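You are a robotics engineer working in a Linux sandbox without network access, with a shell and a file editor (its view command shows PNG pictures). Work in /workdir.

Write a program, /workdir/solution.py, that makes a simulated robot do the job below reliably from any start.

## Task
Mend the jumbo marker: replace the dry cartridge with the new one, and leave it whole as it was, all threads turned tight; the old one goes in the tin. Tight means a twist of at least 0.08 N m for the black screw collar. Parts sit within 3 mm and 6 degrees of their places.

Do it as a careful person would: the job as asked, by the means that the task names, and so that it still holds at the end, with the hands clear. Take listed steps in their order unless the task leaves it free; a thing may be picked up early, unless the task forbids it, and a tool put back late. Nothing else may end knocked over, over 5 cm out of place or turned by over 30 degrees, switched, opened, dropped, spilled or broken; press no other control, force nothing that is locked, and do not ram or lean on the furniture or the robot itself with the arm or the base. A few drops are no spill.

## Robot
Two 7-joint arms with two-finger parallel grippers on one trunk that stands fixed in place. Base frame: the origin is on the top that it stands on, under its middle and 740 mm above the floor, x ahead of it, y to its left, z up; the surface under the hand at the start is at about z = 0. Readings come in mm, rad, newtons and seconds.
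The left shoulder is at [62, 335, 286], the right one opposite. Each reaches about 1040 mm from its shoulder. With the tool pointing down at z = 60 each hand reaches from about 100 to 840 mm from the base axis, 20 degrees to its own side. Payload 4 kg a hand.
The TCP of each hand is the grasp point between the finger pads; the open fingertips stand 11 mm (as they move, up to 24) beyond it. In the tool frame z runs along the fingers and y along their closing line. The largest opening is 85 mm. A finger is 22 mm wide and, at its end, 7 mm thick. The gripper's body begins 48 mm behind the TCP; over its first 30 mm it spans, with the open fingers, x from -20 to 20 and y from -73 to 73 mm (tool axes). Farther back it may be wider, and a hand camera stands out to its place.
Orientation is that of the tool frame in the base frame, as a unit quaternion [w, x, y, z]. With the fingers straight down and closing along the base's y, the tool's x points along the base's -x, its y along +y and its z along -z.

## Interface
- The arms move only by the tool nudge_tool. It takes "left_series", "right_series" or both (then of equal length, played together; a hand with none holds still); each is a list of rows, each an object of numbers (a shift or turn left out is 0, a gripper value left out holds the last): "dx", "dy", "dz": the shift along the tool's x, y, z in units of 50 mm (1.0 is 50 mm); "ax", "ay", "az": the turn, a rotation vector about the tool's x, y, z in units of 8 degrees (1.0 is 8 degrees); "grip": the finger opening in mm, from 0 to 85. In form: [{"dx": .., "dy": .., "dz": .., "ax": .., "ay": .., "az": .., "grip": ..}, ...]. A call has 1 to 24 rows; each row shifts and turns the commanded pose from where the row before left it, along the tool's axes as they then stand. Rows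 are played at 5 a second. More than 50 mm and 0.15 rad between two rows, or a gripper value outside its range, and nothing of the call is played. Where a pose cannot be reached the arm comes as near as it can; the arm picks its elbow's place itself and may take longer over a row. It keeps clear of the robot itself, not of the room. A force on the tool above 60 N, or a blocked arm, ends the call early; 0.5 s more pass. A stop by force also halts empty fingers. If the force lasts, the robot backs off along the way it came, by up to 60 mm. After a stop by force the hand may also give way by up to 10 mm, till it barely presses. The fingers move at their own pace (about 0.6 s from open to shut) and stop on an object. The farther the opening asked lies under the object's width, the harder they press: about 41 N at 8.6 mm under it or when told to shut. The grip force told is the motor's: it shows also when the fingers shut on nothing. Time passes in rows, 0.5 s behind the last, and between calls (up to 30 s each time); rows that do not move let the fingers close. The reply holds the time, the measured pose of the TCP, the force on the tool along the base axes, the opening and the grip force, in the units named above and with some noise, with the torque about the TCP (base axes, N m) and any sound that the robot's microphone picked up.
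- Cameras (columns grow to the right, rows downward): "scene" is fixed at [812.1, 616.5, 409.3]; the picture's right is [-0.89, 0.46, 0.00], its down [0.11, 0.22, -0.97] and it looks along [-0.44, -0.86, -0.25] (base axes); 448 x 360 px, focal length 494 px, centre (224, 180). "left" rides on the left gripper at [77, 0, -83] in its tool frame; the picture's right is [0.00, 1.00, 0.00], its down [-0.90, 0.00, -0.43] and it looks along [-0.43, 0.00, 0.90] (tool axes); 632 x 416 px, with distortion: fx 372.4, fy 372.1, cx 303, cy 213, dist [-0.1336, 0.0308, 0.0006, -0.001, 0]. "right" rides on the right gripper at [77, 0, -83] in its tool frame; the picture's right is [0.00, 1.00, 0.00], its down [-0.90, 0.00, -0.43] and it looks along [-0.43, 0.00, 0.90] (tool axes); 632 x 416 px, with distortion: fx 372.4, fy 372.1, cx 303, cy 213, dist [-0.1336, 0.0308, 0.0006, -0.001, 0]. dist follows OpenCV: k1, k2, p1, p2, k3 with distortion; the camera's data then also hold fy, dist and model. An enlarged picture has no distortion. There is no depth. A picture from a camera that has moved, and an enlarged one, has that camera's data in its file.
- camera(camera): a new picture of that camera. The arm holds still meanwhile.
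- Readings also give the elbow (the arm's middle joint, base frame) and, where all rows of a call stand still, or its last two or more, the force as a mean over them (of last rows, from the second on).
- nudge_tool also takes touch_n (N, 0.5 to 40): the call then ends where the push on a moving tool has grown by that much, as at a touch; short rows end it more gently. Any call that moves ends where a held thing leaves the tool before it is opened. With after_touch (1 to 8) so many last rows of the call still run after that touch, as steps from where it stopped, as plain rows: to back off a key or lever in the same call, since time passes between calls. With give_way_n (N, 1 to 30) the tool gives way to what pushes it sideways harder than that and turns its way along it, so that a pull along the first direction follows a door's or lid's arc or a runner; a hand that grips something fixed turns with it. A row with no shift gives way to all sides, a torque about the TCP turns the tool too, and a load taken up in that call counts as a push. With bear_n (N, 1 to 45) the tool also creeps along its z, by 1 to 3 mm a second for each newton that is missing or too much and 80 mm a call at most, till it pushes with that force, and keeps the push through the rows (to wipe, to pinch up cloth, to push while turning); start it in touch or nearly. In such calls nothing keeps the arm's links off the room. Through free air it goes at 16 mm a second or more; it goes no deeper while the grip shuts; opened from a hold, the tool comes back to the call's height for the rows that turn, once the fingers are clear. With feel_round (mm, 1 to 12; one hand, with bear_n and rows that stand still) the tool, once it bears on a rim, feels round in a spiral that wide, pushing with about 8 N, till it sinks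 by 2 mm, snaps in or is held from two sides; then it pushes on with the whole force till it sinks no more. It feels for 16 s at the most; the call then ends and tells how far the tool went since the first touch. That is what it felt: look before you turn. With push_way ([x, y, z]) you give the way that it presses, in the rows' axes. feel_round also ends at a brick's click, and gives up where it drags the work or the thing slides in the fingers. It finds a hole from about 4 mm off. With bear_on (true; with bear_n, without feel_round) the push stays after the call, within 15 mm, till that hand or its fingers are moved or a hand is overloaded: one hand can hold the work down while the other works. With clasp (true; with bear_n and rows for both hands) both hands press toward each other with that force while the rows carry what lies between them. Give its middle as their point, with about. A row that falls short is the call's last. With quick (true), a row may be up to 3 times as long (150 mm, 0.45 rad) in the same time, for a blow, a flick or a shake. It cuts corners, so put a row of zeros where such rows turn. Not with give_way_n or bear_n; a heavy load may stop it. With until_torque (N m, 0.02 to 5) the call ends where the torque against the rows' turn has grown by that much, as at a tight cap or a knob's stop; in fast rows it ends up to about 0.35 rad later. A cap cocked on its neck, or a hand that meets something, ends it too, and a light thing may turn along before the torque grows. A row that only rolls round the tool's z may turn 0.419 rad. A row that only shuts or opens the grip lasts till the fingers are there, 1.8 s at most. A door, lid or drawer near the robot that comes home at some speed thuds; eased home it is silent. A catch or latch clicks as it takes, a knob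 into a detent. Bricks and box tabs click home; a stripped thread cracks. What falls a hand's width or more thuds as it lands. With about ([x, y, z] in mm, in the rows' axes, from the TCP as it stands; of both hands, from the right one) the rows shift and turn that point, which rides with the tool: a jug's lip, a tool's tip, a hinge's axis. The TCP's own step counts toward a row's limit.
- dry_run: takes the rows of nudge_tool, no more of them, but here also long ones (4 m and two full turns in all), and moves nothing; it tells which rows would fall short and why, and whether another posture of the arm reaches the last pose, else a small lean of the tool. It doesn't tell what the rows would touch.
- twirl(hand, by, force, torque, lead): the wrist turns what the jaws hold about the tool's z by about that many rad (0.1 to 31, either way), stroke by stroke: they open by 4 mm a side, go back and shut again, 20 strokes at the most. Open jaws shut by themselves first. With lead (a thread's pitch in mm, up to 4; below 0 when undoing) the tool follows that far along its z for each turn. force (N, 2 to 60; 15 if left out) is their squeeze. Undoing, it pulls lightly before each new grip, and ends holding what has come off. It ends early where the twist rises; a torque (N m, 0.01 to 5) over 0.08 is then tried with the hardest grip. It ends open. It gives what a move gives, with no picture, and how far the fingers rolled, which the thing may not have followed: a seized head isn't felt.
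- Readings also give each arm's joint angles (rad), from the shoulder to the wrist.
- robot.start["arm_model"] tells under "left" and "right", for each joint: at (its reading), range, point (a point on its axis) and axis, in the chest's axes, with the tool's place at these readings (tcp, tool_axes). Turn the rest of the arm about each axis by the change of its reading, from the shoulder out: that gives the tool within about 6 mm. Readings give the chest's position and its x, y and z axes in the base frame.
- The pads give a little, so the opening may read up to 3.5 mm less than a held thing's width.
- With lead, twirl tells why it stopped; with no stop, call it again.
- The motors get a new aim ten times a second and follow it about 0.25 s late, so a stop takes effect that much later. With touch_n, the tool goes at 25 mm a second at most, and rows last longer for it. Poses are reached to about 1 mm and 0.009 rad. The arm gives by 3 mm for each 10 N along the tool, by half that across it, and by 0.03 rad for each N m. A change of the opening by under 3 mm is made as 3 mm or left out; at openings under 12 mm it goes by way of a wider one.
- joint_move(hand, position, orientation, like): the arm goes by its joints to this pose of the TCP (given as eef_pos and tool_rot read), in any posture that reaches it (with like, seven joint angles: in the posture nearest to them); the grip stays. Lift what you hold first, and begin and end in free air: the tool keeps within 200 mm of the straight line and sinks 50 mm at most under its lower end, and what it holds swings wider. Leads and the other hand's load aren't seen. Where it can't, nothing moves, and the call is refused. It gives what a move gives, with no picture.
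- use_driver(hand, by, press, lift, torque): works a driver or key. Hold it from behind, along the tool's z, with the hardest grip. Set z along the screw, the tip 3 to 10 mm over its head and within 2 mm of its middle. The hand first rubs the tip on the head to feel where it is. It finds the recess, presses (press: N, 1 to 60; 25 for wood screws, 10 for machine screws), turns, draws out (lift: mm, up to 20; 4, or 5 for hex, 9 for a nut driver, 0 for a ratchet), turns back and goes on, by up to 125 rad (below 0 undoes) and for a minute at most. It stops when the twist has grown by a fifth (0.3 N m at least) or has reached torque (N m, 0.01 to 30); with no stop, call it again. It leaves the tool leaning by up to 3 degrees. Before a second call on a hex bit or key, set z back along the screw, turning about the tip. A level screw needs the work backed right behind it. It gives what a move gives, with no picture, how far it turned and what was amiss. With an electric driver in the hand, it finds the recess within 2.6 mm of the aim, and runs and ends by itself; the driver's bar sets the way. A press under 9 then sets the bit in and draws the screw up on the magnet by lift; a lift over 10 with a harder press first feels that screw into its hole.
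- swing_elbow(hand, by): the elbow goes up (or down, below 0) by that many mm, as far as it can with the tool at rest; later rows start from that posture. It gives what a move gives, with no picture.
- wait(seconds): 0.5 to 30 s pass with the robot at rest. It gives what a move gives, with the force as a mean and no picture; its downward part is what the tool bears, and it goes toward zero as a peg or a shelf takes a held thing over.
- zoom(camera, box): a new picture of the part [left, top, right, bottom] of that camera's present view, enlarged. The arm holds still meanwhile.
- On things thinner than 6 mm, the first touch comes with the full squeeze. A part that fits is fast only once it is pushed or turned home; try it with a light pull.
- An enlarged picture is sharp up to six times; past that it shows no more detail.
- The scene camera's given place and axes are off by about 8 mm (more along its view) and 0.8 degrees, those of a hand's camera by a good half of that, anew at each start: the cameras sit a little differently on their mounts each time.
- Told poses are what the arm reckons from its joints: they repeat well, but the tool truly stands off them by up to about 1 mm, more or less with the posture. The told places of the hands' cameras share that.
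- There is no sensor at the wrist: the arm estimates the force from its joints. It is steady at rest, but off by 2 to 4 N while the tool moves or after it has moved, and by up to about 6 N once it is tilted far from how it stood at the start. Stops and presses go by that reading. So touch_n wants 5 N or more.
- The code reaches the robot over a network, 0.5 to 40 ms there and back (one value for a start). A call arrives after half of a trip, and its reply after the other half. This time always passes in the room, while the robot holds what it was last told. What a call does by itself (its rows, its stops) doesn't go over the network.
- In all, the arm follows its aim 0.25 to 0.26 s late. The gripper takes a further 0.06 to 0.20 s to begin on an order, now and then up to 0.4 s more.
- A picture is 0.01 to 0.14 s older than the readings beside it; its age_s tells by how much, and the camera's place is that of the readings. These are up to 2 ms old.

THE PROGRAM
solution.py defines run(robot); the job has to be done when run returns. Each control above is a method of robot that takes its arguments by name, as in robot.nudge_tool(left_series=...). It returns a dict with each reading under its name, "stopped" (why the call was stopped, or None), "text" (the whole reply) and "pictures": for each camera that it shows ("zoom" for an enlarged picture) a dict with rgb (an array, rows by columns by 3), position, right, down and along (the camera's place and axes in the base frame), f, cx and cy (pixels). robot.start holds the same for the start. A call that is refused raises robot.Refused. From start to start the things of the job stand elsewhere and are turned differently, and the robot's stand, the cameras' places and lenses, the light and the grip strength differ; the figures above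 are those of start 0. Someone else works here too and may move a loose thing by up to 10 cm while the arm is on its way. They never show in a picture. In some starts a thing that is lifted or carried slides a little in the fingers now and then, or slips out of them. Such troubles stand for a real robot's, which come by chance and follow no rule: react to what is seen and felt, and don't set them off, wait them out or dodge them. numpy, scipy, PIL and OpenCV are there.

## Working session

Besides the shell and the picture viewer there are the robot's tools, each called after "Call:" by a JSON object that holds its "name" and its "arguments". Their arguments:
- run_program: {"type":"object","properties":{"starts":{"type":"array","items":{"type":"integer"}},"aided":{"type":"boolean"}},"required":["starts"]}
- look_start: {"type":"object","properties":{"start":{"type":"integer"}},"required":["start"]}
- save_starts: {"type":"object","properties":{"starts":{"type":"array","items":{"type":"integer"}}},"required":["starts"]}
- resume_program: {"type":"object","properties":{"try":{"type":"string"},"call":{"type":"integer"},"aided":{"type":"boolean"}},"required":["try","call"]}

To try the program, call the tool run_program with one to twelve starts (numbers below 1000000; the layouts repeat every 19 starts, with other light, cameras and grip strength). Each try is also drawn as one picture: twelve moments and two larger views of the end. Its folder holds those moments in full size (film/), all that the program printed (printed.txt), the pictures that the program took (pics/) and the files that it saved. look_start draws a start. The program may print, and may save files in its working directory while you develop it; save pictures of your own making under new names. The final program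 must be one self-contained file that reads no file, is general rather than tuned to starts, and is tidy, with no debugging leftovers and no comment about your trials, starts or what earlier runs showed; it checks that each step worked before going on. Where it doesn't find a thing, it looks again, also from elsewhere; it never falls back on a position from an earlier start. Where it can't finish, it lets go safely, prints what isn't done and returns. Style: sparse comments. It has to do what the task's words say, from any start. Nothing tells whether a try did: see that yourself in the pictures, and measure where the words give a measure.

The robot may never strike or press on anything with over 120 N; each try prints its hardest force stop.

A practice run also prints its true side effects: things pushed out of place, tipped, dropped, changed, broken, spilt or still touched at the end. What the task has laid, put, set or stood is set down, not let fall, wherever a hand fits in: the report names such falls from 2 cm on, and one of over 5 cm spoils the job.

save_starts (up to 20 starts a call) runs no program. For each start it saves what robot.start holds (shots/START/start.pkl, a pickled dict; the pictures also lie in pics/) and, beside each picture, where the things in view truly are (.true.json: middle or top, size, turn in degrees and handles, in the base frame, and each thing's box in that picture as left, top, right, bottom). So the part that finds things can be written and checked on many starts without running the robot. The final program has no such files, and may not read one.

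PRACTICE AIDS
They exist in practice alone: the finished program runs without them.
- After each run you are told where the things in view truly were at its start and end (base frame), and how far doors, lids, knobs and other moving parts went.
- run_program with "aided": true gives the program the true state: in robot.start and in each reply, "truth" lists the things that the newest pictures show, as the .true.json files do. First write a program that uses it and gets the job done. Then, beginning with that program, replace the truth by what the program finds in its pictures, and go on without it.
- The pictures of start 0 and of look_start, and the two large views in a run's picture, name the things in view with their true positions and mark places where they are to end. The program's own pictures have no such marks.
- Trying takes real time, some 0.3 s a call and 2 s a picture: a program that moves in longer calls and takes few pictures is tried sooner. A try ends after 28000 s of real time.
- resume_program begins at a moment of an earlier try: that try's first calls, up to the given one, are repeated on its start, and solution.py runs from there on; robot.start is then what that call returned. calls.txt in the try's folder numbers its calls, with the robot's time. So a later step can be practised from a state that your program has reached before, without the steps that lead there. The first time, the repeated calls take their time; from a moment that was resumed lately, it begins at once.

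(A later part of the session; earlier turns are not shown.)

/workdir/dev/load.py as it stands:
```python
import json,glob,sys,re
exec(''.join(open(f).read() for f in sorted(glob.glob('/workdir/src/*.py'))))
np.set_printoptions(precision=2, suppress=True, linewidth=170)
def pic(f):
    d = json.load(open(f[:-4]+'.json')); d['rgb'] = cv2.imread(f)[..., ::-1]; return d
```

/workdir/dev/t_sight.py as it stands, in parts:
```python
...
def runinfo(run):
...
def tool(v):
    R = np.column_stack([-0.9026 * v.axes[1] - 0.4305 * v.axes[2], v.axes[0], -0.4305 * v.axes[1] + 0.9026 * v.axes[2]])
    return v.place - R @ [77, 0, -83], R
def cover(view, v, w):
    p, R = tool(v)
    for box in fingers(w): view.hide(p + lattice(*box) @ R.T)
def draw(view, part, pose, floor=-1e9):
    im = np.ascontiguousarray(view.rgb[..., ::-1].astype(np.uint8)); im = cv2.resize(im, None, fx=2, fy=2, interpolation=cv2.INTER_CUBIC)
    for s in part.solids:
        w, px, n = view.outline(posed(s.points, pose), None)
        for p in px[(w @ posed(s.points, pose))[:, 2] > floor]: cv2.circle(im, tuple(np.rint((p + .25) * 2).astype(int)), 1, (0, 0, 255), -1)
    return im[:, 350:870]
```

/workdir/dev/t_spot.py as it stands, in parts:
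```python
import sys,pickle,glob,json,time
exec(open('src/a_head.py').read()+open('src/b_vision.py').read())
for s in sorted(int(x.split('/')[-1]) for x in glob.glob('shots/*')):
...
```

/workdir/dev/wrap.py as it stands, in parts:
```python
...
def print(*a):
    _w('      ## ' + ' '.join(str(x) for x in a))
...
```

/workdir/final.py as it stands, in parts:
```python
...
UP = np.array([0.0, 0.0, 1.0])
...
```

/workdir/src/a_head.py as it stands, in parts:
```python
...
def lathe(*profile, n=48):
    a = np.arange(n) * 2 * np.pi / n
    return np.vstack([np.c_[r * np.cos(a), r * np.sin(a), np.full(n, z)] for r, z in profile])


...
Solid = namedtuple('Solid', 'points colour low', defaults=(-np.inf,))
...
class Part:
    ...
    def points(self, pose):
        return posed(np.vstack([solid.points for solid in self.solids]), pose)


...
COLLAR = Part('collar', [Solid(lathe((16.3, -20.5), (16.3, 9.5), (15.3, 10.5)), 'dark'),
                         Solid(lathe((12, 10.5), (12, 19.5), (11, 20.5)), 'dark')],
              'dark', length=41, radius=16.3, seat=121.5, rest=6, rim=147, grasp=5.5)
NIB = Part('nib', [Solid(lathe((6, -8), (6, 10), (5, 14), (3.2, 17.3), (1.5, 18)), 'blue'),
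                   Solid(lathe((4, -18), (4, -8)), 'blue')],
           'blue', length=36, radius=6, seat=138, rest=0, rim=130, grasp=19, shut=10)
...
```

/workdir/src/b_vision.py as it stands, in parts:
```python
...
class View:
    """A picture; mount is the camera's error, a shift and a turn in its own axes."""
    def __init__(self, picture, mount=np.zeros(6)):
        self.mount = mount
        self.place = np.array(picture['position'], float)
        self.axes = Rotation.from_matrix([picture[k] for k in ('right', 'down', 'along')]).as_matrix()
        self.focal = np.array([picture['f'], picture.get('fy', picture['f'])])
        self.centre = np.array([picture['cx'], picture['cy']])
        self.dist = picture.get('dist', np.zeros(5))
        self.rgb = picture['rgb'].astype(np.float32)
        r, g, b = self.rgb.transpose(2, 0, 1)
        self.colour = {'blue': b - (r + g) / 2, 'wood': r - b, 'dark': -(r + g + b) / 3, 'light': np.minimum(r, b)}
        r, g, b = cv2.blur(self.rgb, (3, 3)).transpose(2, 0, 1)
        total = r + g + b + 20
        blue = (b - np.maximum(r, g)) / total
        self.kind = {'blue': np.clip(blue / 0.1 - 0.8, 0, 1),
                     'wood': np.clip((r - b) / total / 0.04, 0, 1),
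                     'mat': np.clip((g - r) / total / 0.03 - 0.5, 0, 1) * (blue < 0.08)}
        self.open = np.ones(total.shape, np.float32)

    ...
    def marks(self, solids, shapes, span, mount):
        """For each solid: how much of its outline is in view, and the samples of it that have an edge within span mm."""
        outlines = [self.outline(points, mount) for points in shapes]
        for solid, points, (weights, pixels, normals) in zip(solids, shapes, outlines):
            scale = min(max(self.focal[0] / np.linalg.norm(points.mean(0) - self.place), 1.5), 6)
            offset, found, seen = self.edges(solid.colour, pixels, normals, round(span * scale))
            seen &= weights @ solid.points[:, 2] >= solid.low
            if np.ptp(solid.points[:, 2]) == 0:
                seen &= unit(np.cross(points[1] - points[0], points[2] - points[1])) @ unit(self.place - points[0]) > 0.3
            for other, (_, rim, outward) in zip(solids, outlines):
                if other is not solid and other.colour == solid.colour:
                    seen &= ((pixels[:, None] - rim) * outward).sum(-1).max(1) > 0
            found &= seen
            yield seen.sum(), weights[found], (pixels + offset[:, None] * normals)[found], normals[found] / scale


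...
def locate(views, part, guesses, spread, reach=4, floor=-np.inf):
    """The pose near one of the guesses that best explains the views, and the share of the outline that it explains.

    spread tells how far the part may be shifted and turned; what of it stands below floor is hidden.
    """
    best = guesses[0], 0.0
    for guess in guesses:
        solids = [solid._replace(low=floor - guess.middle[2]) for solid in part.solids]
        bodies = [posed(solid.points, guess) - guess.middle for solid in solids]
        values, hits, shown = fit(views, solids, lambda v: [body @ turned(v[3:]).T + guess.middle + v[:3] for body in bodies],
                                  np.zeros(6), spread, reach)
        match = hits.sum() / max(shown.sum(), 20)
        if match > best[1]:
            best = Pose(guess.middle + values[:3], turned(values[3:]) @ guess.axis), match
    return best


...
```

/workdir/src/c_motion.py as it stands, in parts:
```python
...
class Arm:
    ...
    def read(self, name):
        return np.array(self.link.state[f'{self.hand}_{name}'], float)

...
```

View /workdir/v/m.png

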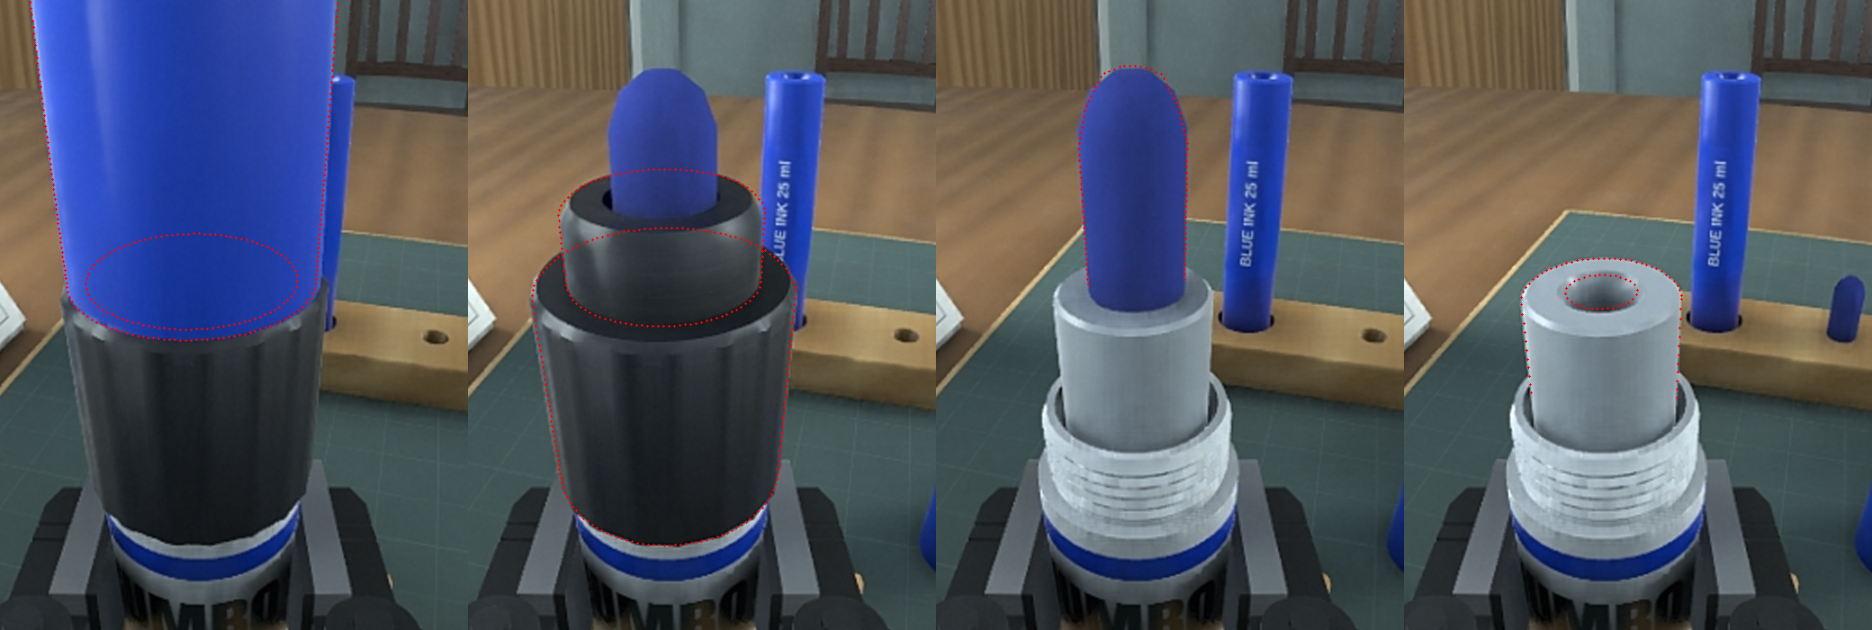

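```bash
cd /workdir && cat > dev/t_s2.py <<'E'
exec(open('dev/t_sight.py').read())
INS = [(11, CAP, 'CAP', 1), (13, CAP, 'CAP', 0), (17, COLLAR, 'COL', 1), (19, COLLAR, 'COL', 0), (23, NIB, 'NIB', 1), (25, NIB, 'NIB', 0), (31, DRY, 'DRY', 1), (43, NEW, 'NEW', 1), (48, NIB, 'NIB', 1), (53, COLLAR, 'COL', 1), (58, CAP, 'CAP', 1)]
ims = []
for run in sys.argv[1:]:
    P, M = runinfo(run); L = M['l']; print(run)
    for k, part, key, two in INS:
        if k + 1 >= len(P): break
        a, b = P[k], P[k + 1]; va, vb = View(pic(a['f']), L[:6]), View(pic(b['f']), M['r'])
        cover(vb, vb, b['w']['r']); cover(vb, va, a['w']['l']); p, R = tool(va); nom = p - UP * part.grasp
        pose, m = locate([va], part, [Pose(nom + UP * z, UP) for z in (0, -5, 5, -10, -15)], [.7, .7, 4, 1, 1, 1], 4)
        line = f"  {a['f'][-12:]} {key} true {a['T'][key][:3] - nom} left {pose.middle - nom} {m:.2f} tilt {np.degrees(pose.axis[:2])}"
        ims += [draw(va, part, pose)]
        if two:
            pose, m = locate([va, vb], part, [pose], [1.5, 1.5, 2, 1, 1, 1], 4)
            line += f" both {pose.middle - nom} {m:.2f} {np.degrees(pose.axis[:2])}"
        print(line)
cv2.imwrite('v/m.png', cv2.resize(np.hstack([ims[i][330:] for i in (0, 2, 4, 7)]), None, fx=.9, fy=.9))
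E
python3 dev/t_s2.py runs/021_start{2,17,30,5} 2>&1 | tail -50
```

```text
runs/021_start2
  041_left.png CAP true [ 0.22 -0.61 -1.69] left [-0.89 -0.68 -1.07] 0.83 tilt [ 0.66 -0.45] both [-1.34 -0.8  -0.64] 0.80 [ 0.63 -0.76]
  048_left.png CAP true [ 0.79 -0.34 -1.23] left [ 0.8  -0.5  -1.45] 0.76 tilt [0.52 0.55]
  096_left.png COL true [ 0.81 -0.11 -0.41] left [-0.42 -0.1  -1.3 ] 0.57 tilt [0.32 0.01] both [ 0.17  0.1  -0.21] 0.62 [0.   0.03]
  102_left.png COL true [ 0.3  -0.19 -0.69] left [ 0.07  0.38 -1.13] 0.67 tilt [-0.37 -0.38]
  120_left.png NIB true [ 0.62 -0.09 -0.53] left [-0.25  0.33  1.4 ] 0.76 tilt [0.04 0.06] both [-0.04  0.33  0.24] 0.83 [ 0.2  -0.17]
  130_left.png NIB true [ 0.87  0.33 -0.45] left [-0.21 -0.4   0.59] 0.59 tilt [ 0.28 -0.43]
  157_left.png DRY true [ 1.29 -0.1  12.03] left [-0.08 -0.23  9.33] 0.69 tilt [-0.9  -0.13] both [-0.29 -0.29 11.92] 0.74 [-0.31  0.07]
  207_left.png NEW true [0.2  0.08 0.32] left [-0.94 -0.38  1.15] 0.74 tilt [-0.77  0.1 ] both [-0.4  -0.23  0.55] 0.81 [-0.45  0.19]
  234_left.png NIB true [ 1.02  0.52 -1.62] left [ 0.16  0.48 -2.27] 0.65 tilt [-0.16 -0.79] both [-0.16  0.39 -2.25] 0.69 [ 0.28 -0.98]
  255_left.png COL true [ 1.14  0.69 -1.85] left [ 0.03 -0.   -2.4 ] 0.62 tilt [0.06 0.03] both [ 0.44  0.19 -1.47] 0.68 [-0.31  0.07]
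  310_left.png CAP true [ 0.62  0.09 -0.91] left [-1.06 -0.71 -0.58] 0.79 tilt [ 0.68 -0.68] both [-0.72 -0.71 -0.81] 0.82 [ 0.43 -0.71]
runs/021_start17
  036_left.png CAP true [ 0.4   0.17 -0.4 ] left [ 0.26 -0.2  -1.01] 0.59 tilt [0.17 0.48] both [ 0.4  -0.23 -1.11] 0.59 [0.46 0.72]
  045_left.png CAP true [-0.33  0.83 -0.41] left [-0.82  0.62 -0.07] 0.66 tilt [-0.    0.13]
  089_left.png COL true [-0.15  0.97  1.64] left [-0.56  0.2   0.59] 0.71 tilt [0.59 0.11] both [-1.23  0.02 -0.45] 0.59 [ 0.18 -0.17]
  098_left.png COL true [-0.08  0.95  1.15] left [ 0.46 -0.13  0.3 ] 0.76 tilt [-0.08  0.24]
  111_left.png NIB true [1.   0.86 0.3 ] left [ 0.05  0.04 -9.5 ] 0.33 tilt [-0.01  0.14] both [ 0.73  0.23 -9.89] 0.16 [0.04 0.3 ]
  118_left.png NIB true [ 0.32  1.13 -0.86] left [-0.08  0.53  0.4 ] 0.84 tilt [ 0.6  -0.16]
  143_left.png DRY true [ 0.24  0.34 10.23] left [ 0.06 -0.29  7.9 ] 0.61 tilt [-1.05 -0.43] both [-0.68 -0.54  8.84] 0.60 [-1.46 -0.58]
  192_left.png NEW true [ 1.59  0.6  -2.67] left [ 0.15 -0.06 -1.84] 0.83 tilt [-0.88 -0.25] both [ 0.59  0.11 -2.36] 0.85 [-0.79 -0.28]
  223_left.png NIB true [ 0.73  0.7  -1.34] left [ -0.07  -0.06 -11.49] 0.41 tilt [0.17 0.11] both [  1.65   0.33 -12.6 ] 0.32 [0.4  0.08]
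  246_left.png COL true [ 0.86  0.82 -1.3 ] left [-0.01  0.2  -2.26] 0.70 tilt [ 0.53 -0.26] both [ 0.44  0.29 -1.87] 0.74 [ 0.56 -0.66]
  302_left.png CAP true [ 0.25  0.4  -1.14] left [-0.42  0.09 -1.1 ] 0.70 tilt [-0.17  0.84] both [-0.32  0.11 -1.65] 0.78 [-0.15  0.97]
runs/021_start30
  036_left.png CAP true [-0.72 -1.03 -0.08] left [-0.93 -0.84 -1.  ] 0.77 tilt [ 0.8  -0.64] both [-1.32 -0.94 -0.62] 0.75 [ 0.98 -0.93]
  041_left.png CAP true [ 0.33 -1.33 -0.35] left [-0.69 -0.81 -1.27] 0.71 tilt [-1.23  0.37]
  085_left.png COL true [ 0.51 -0.51 -1.02] left [-0.79 -0.2  -5.09] 0.39 tilt [1.34 0.47] both [-1.93 -0.35 -6.11] 0.35 [2.   0.71]
  094_left.png COL true [-0.09 -0.29 -1.29] left [ 0.16  0.25 -2.15] 0.77 tilt [-0.12 -0.08]
  111_left.png NIB true [ 0.57 -0.85 -1.02] left [ 0.37  0.13 -1.19] 0.99 tilt [-0.47  0.17] both [-0.52 -0.09 -0.21] 0.86 [-0.64  0.05]
  119_left.png NIB true [ 0.3  -0.33 -0.44] left [ 0.09  0.08 -0.33] 0.72 tilt [-0.06 -0.15]
  140_left.png DRY true [-0.56 -1.27  9.13] left [-0.27 -0.33  7.86] 0.62 tilt [0.3  0.48] both [-0.76 -0.48  8.36] 0.62 [0.07 0.43]
  192_left.png NEW true [ 0.05 -0.59 -1.21] left [-0.88 -0.5  -0.2 ] 0.82 tilt [-0.59  0.22] both [-0.7  -0.44 -0.22] 0.87 [-0.75  0.13]
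  217_left.png NIB true [ 0.09 -0.43 -1.99] left [ 0.08  0.07 -2.35] 0.71 tilt [ 0.02 -0.45] both [ 0.1   0.11 -2.35] 0.70 [-0.05 -0.67]
  239_left.png COL true [ 0.09 -0.27 -2.19] left [ 0.11  0.27 -2.08] 0.39 tilt [-0.2   0.25] both [ 0.04  0.26 -2.11] 0.52 [-0.54  0.27]
  294_left.png CAP true [-0.91 -1.04 -0.88] left [-1.18 -0.85 -1.48] 0.80 tilt [ 1.05 -0.6 ] both [-1.89 -1.02 -0.71] 0.84 [ 0.7  -0.86]
runs/021_start5
  036_left.png CAP true [ 0.75 -0.38 -0.45] left [-0.11  0.35  0.34] 0.72 tilt [-0.02  0.33] both [-0.28  0.31  0.51] 0.72 [-0.15  0.48]
  045_left.png CAP true [-0.01 -0.04 -0.35] left [-0.49  0.06  0.32] 0.70 tilt [-0.64 -0.26]
  090_left.png COL true [-1.46 -0.4  -1.17] left [ 0.63 -0.26  1.03] 0.52 tilt [ 0.07 -0.19] both [-0.69 -0.5  -1.35] 0.46 [-0.19 -0.1 ]
  097_left.png COL true [ 0.41  0.13 -1.36] left [-0.09  0.89 -1.66] 0.77 tilt [ 0.1  -0.56]
  111_left.png NIB true [ 1.37 -0.   -0.53] left [ 0.56 -0.08  0.33] 0.88 tilt [-0.7   0.17] both [ 0.54 -0.09  0.46] 0.90 [-1.1  0.2]
  121_left.png NIB true [-1.3  -0.93 -0.9 ] left [-0.28  0.25  1.63] 0.66 tilt [0.48 0.18]
  146_left.png DRY true [ 0.38 -1.03 10.63] left [ 0.5  -0.13  7.51] 0.61 tilt [-1.01  0.11] both [-0.11 -0.27  8.63] 0.53 [-0.28  0.34]
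  197_left.png NEW true [-0.01 -0.37 -1.41] left [-0.55 -0.27 -0.08] 0.82 tilt [-0.62  0.03] both [-0.36 -0.21 -0.41] 0.87 [-0.38  0.1 ]
  227_left.png NIB true [ 0.23 -0.38 -1.75] left [ 0.13 -0.24 -1.63] 0.73 tilt [-0.27  0.37] both [ 0.01 -0.31 -1.66] 0.69 [-0.19  0.74]
  252_left.png COL true [-1.47 -0.88 -0.18] left [ 0.07 -0.49  1.41] 0.50 tilt [ 0.32 -0.04] both [-0.77 -0.64 -0.26] 0.56 [-0.18 -0.12]
  305_left.png CAP true [ 1.1  -0.07 -0.86] left [-0.02  0.5  -0.17] 0.79 tilt [-0.31  0.46] both [ 1.01  0.72 -1.57] 0.86 [0.04 0.59]
```

View /workdir/v/m.png

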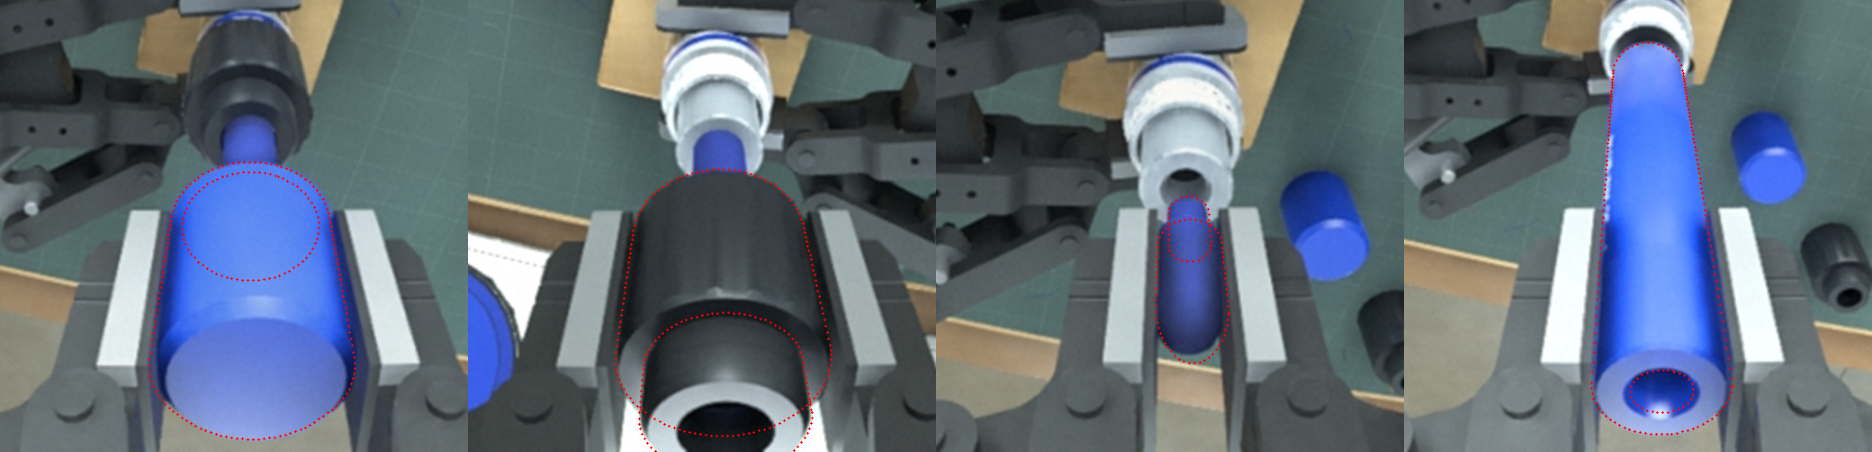

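```bash
cd /workdir && python3 - <<'E'
import cv2,numpy as np
t=[]
for f in ('021_start17/pics/111_left','021_start17/pics/223_left','021_start30/pics/085_left','021_start30/pics/239_left','021_start5/pics/252_left'):
    im=cv2.imread(f'runs/{f}.png')[190:,220:410]; t.append(cv2.resize(im,None,fx=2,fy=2,interpolation=cv2.INTER_CUBIC))
a=np.hstack(t); f=a.astype(np.float32); b,g,r=f.transpose(2,0,1)
m=np.clip((b-(r+g)/2)*2+40,0,255); n=np.clip(np.log((b+20)/((r+g)/2+20))*250+40,0,255)
cv2.imwrite('v/m.png',np.vstack([a,np.dstack([n]*3).astype(np.uint8)]))
E
```

```text
(no output)
```

View /workdir/v/m.png

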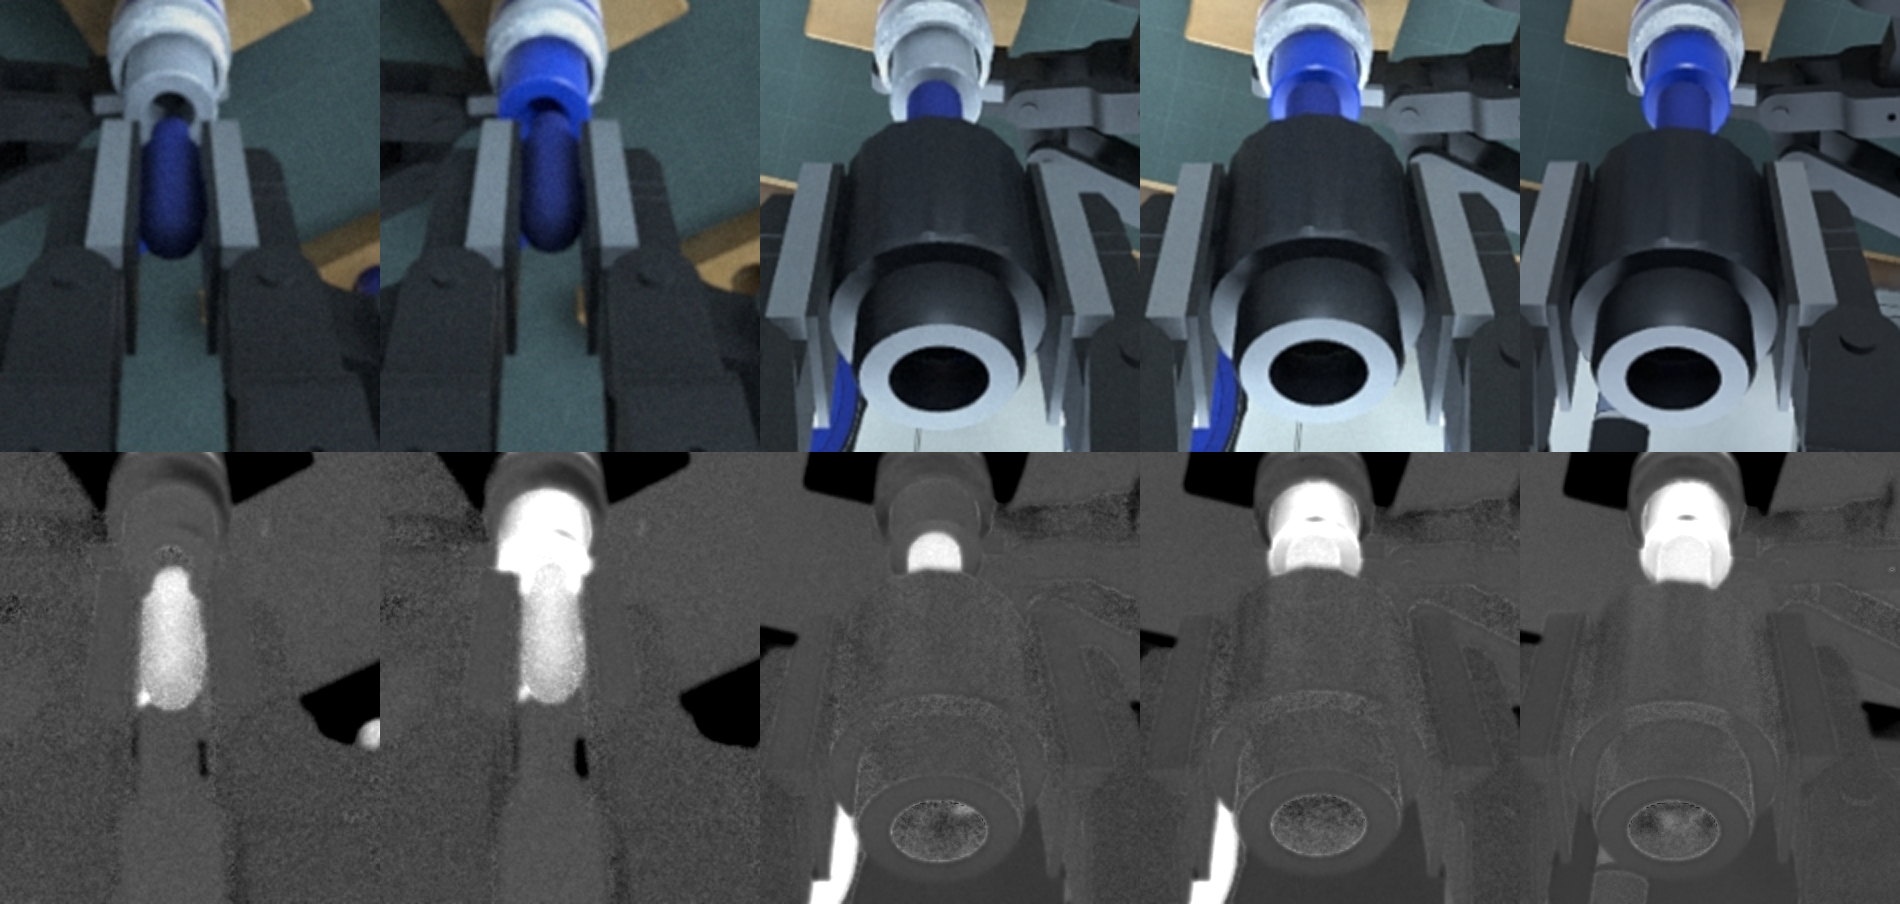

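```bash
cd /workdir && python3 - <<'E'
import re
p='src/b_vision.py'; s=open(p).read()
s=s.replace("""        self.colour = {'blue': b - (r + g) / 2, 'wood': r - b, 'dark': -(r + g + b) / 3, 'light': np.minimum(r, b)}
""","""        self.colour = {'blue': b - (r + g) / 2, 'felt': 80 * np.log((2 * b + 40) / (r + g + 40)),
                       'wood': r - b, 'dark': -(r + g + b) / 3, 'light': np.minimum(r, b)}
""")
s=s.replace("""            if np.ptp(solid.points[:, 2]) == 0:
""","""            flat = np.ptp(solid.points[:, 2]) == 0
            if flat:
""")
s=s.replace("if other is not solid and other.colour == solid.colour:","if not flat and other is not solid and other.colour == solid.colour:")
s=s.replace("if match > best[1]:\n            best = Pose","if match > best[1] + 0.02:\n            best = Pose")
open(p,'w').write(s)
p='src/a_head.py'; s=open(p).read()
s=s.replace("(11, 20.5)), 'dark')],","(11, 20.5)), 'dark'), Solid(lathe((6.7, 20.5)), 'dark')],")
s=s.replace("(1.5, 18)), 'blue')","(1.5, 18)), 'felt')").replace("(4, -8)), 'blue')","(4, -8)), 'felt')")
open(p,'w').write(s)
E
python3 dev/t_s2.py runs/021_start{2,17,30,5,12,27,33} 2>&1 | grep -E "runs|NIB|COL" | sed 's/_left.png//; s/tilt \[[^]]*\]//; s/  */ /g' | cut -c1-110; python3 dev/t_s1.py runs/021_start{2,17,30,5,12,27,33} 2>&1 | sed 's/np.float64//g' | grep -E "COL|NIB" | awk '{print}' | cut -c1-150 | sed 's/_left.png//; s/  */ /g'
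```

```text
runs/021_start2
 096 COL true [ 0.81 -0.11 -0.41] left [-0.05 0.03 -0.35] 0.62 both [ 0.1 0.08 -0.21] 0.67 [-0.27 -0.04]
 102 COL true [ 0.3 -0.19 -0.69] left [ 0.09 0.23 -0.6 ] 0.68 
 120 NIB true [ 0.62 -0.09 -0.53] left [ 0.23 0.4 -0.36] 0.89 both [-0.28 0.29 -0.02] 0.89 [-0.64 -0.64]
 130 NIB true [ 0.87 0.33 -0.45] left [-0.17 -0.42 0.28] 0.77 
 234 NIB true [ 1.02 0.52 -1.62] left [-0.21 0.36 -2.11] 0.66 both [-0.19 0.41 -2.24] 0.67 [ 0.31 -0.89]
 255 COL true [ 1.14 0.69 -1.85] left [ 0.08 0.06 -1.86] 0.67 both [ 0.34 0.18 -1.47] 0.73 [-0.75 -0.04]
runs/021_start17
 089 COL true [-0.15 0.97 1.64] left [-0.79 0.15 0.59] 0.74 both [-1.6 -0.01 -0.49] 0.67 [-1.24 -0.34]
 098 COL true [-0.08 0.95 1.15] left [0.65 0.01 0.34] 0.79 
 111 NIB true [1. 0.86 0.3 ] left [ 0.51 -0.04 -0.24] 0.92 both [-0.05 -0.18 0.6 ] 0.83 [-0.73 -0.85]
 118 NIB true [ 0.32 1.13 -0.86] left [-0.21 0.39 0.12] 0.89 
 223 NIB true [ 0.73 0.7 -1.34] left [ 0.08 -0.16 -1.88] 0.60 both [-0.26 -0.06 -1.04] 0.67 [-0.09 -0.81]
 246 COL true [ 0.86 0.82 -1.3 ] left [-0.36 0.13 -2.42] 0.76 both [ 0.18 0.33 -1.87] 0.79 [-0.45 -0.8 ]
runs/021_start30
 085 COL true [ 0.51 -0.51 -1.02] left [ 0. 0.22 -1.41] 0.54 both [ 0.01 0.22 -1.42] 0.54 [-0.31 0.18]
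 094 COL true [-0.09 -0.29 -1.29] left [ 0.18 0.34 -2.05] 0.80 
 111 NIB true [ 0.57 -0.85 -1.02] left [ 0.14 0.07 -0.75] 1.00 both [-0.51 -0.09 -0.15] 0.91 [-0.44 0.03]
 119 NIB true [ 0.3 -0.33 -0.44] left [ 0.08 -0.05 -0.72] 0.90 
 217 NIB true [ 0.09 -0.43 -1.99] left [-0.06 0.11 -2.15] 0.75 both [ 0.02 0.17 -1.99] 0.73 [-0.07 -0.66]
 239 COL true [ 0.09 -0.27 -2.19] left [-0.09 0.15 -2.5 ] 0.55 both [ 0.21 0.22 -2.13] 0.60 [-0.29 0.37]
runs/021_start5
 090 COL true [-1.46 -0.4 -1.17] left [-0.19 -0.17 -0.47] 0.53 both [-0.92 -0.34 -1.46] 0.59 [-0.67 0.12]
 097 COL true [ 0.41 0.13 -1.36] left [-0.08 1.04 -1.61] 0.79 
 111 NIB true [ 1.37 -0. -0.53] left [ 0.4 -0.03 0.81] 1.00 both [ 0.54 -0.02 0.53] 0.98 [-0.96 -0.12]
 121 NIB true [-1.3 -0.93 -0.9 ] left [-0.47 0.03 1.21] 0.88 
 227 NIB true [ 0.23 -0.38 -1.75] left [-0.05 -0.24 -1.4 ] 0.73 both [ 0.02 -0.24 -1.54] 0.69 [0.2 0.3]
 252 COL true [-1.47 -0.88 -0.18] left [-0.28 -0.24 0.94] 0.51 both [-1.22 -0.33 -0.28] 0.59 [-0.67 -0.39]
runs/021_start12
 091 COL true [-0.65 -0.97 -1.46] left [-1.23 -0.47 -2.28] 0.72 both [-0.26 -0.53 -1.51] 0.69 [-0.65 0.87]
 101 COL true [-0.24 0.28 -1.02] left [ 0.02 1.53 -2.58] 0.88 
 114 NIB true [ 0.28 -0.37 -1.4 ] left [ 0.41 -0.5 -0.77] 0.79 both [ 0.97 -0.37 -0.09] 0.82 [-1.55 -0.06]
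 124 NIB true [-1.44 -1.46 -2.15] left [-0.71 0.11 -0.66] 0.65 
 223 NIB true [-0.41 -0.56 -1.71] left [-0.05 -0.66 -2.19] 0.65 both [ 0.22 -0.62 -2.16] 0.66 [-0.42 1.05]
 250 COL true [-0.78 -0.84 -2.44] left [-1.11 -0.43 -3.04] 0.72 both [-0.26 -0.45 -2.3 ] 0.66 [-0.68 0.89]
runs/021_start27
 093 COL true [2.29 1.66 0.76] left [ 1.29 0.19 -0.43] 0.62 both [1.7 0.28 0.25] 0.63 [-0.34 -0. ]
 100 COL true [-0.13 -1.49 0.61] left [-0.14 -1.24 -0.48] 0.79 
 118 NIB true [-1.1 0.37 0.04] left [0.11 0.01 0.04] 0.98 both [-0.69 -0.21 0.76] 0.98 [-0.23 0.12]
 128 NIB true [0.85 0.56 0.16] left [-0.23 -0.05 -0.19] 0.98 
 233 NIB true [ 0.17 0.75 -0.86] left [-0.13 -0.09 -1.31] 0.72 both [-0.04 -0.07 -1.34] 0.73 [0.16 0.42]
 256 COL true [ 2. 1.47 -0.37] left [ 1.35 0.23 -1.68] 0.59 both [ 2.05 0.42 -0.68] 0.60 [-0.46 0.03]
runs/021_start33
 086 COL true [-0.26 -0.07 -0.52] left [-0.09 0.02 -0.97] 0.65 both [-0.38 -0.06 -1.4 ] 0.67 [-1.03 -0.31]
 094 COL true [-0.87 -0.7 2.1 ] left [0.06 0.38 1.61] 0.75 
 107 NIB true [-0.47 -1.24 0.03] left [ 0.28 -0.11 0.03] 0.98 both [-0.28 -0.32 0.27] 0.88 [-0.2 0.43]
 117 NIB true [-0.34 -0.27 0.03] left [-0.44 -0.01 -0.22] 0.97 
 219 NIB true [-0.17 -0.37 -1.87] left [-0.1 -0.12 -1.47] 0.75 both [ 0.2 -0.05 -2.38] 0.66 [0.73 0.44]
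 241 COL true [-1.01 -0.85 2.32] left [-0.28 0.02 2.13] 0.63 both [-0.45 -0.01 1.92] 0.62 [-0.77 -0.28]
 056 COL [-0.92 -0.02 -0.13] 0.45 true [-0.22 0.35 0.5 ] others [(0.21), (0.45), (0.72), (0.21), (0.1)] 0.5
 110 NIB [-0.44 0.11 0.41] 1.0 true [0.78 0.35 0. ] others [(0.23), (0.18), (1.0), (0.47), (0.23)] 0.4
 239 NIB [-0.16 -0.55 0.43] 0.9 true [ 0.78 -0.65 0. ] others [(0.14), (0.14), (0.9), (0.26), (0.45)] 0.4
 290 COL [-0.06 -1.04 -0.09] 0.5 true [ 0.78 -0.65 0.5 ] others [(0.15), (0.5), (0.69), (0.17), (0.12)] 0.5
 053 COL [-0.85 0.83 0.25] 0.51 true [-0.37 1.18 0.5 ] others [(0.15), (0.51), (0.66), (0.26), (0.09)] 0.5
 106 NIB [-0.72 0.19 0.19] 0.93 true [-0.37 1.18 0. ] others [(0.12), (0.2), (0.93), (0.46), (0.34)] 0.4
 228 NIB [-0.5 0.13 -0.13] 0.81 true [-0.37 0.18 0. ] others [(0.15), (0.18), (0.81), (0.27), (0.42)] 0.4
 282 COL [-0.53 -0.32 -0.02] 0.53 true [0.63 0.18 0.5 ] others [(0.14), (0.53), (0.67), (0.27), (0.14)] 0.5
 049 COL [-0.29 -0.8 -0.11] 0.5 true [ 0.49 -1.26 0.5 ] others [(0.15), (0.5), (0.64), (0.14), (0.16)] 0.5
 102 NIB [ 0.29 -0.83 0.31] 0.77 true [ 0.49 -0.26 0. ] others [(0.12), (0.14), (0.77), (0.48), (0.3)] 0.4
 222 NIB [ 0.36 -0.48 0.47] 0.89 true [ 0.49 -0.26 0. ] others [(0.14), (0.12), (0.89), (0.19), (0.52)] 0.4
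 274 COL [ 0.06 -1.19 0.32] 0.51 true [ 0.49 -2.26 0.5 ] others [(0.14), (0.51), (0.71), (0.17), (0.14)] 0.5
 054 COL [ 0.64 0.5 -0.28] 0.5 true [ 1.12 -0.56 0.5 ] others [(0.21), (0.5), (0.65), (0.18), (0.11)] 0.5
 106 NIB [0.87 0.4 0.15] 0.96 true [ 1.12 -0.56 0. ] others [(0.25), (0.21), (0.96), (0.48), (0.4)] 0.4
 232 NIB [0.62 0.32 0.14] 0.81 true [ 1.12 -0.56 0. ] others [(0.18), (0.15), (0.81), (0.3), (0.51)] 0.4
 288 COL [ 0.59 -0.03 -0.2 ] 0.49 true [ 1.12 -0.56 0.5 ] others [(0.15), (0.49), (0.7), (0.18), (0.12)] 0.5
 051 COL [ 0.48 0.57 -0.18] 0.46 true [ 1.01 -0.48 0.5 ] others [(0.18), (0.46), (0.7), (0.18), (0.11)] 0.5
 109 NIB [0.24 0.18 0.26] 1.0 true [ 0.01 -0.48 0. ] others [(0.27), (0.18), (1.0), (0.45), (0.29)] 0.4
 229 NIB [ 1.04 -0.62 0.19] 0.86 true [ 1.01 -0.48 0. ] others [(0.17), (0.13), (0.86), (0.19), (0.51)] 0.4
 285 COL [ 0.5 -0.13 0.04] 0.48 true [ 0.01 -0.48 0.5 ] others [(0.08), (0.48), (0.77), (0.15), (0.12)] 0.5
 058 COL [-0.71 0.77 -0.71] 0.49 true [-0.04 0.86 0.5 ] others [(0.19), (0.49), (0.66), (0.17), (0.07)] 0.5
 109 NIB [-0.35 0.15 -0.02] 1.0 true [-0.04 0.86 0. ] others [(0.26), (0.28), (1.0), (0.44), (0.35)] 0.4
 238 NIB [ 0.9 -0.82 0.32] 0.87 true [ 0.96 -0.14 0. ] others [(0.18), (0.11), (0.87), (0.23), (0.46)] 0.4
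 292 COL [ 0.68 -0.16 0.01] 0.52 true [0.96 0.86 0.5 ] others [(0.08), (0.52), (0.77), (0.17), (0.18)] 0.4
 051 COL [ 0.43 0.91 -0.05] 0.54 true [-0.36 -0.23 0.5 ] others [(0.19), (0.54), (0.66), (0.13), (0.1)] 0.4
 102 NIB [0.43 0.68 0.51] 1.0 true [-0.36 -0.23 1. ] others [(0.24), (0.2), (1.0), (0.48), (0.33)] 0.3
 224 NIB [ 0.57 0.34 -0.04] 0.83 true [ 0.64 -0.23 0. ] others [(0.2), (0.09), (0.83), (0.29), (0.5)] 0.4
 274 COL [ 0.72 0.31 -0.4 ] 0.53 true [ 0.64 -0.23 0.5 ] others [(0.17), (0.53), (0.75), (0.15), (0.14)] 0.5
```

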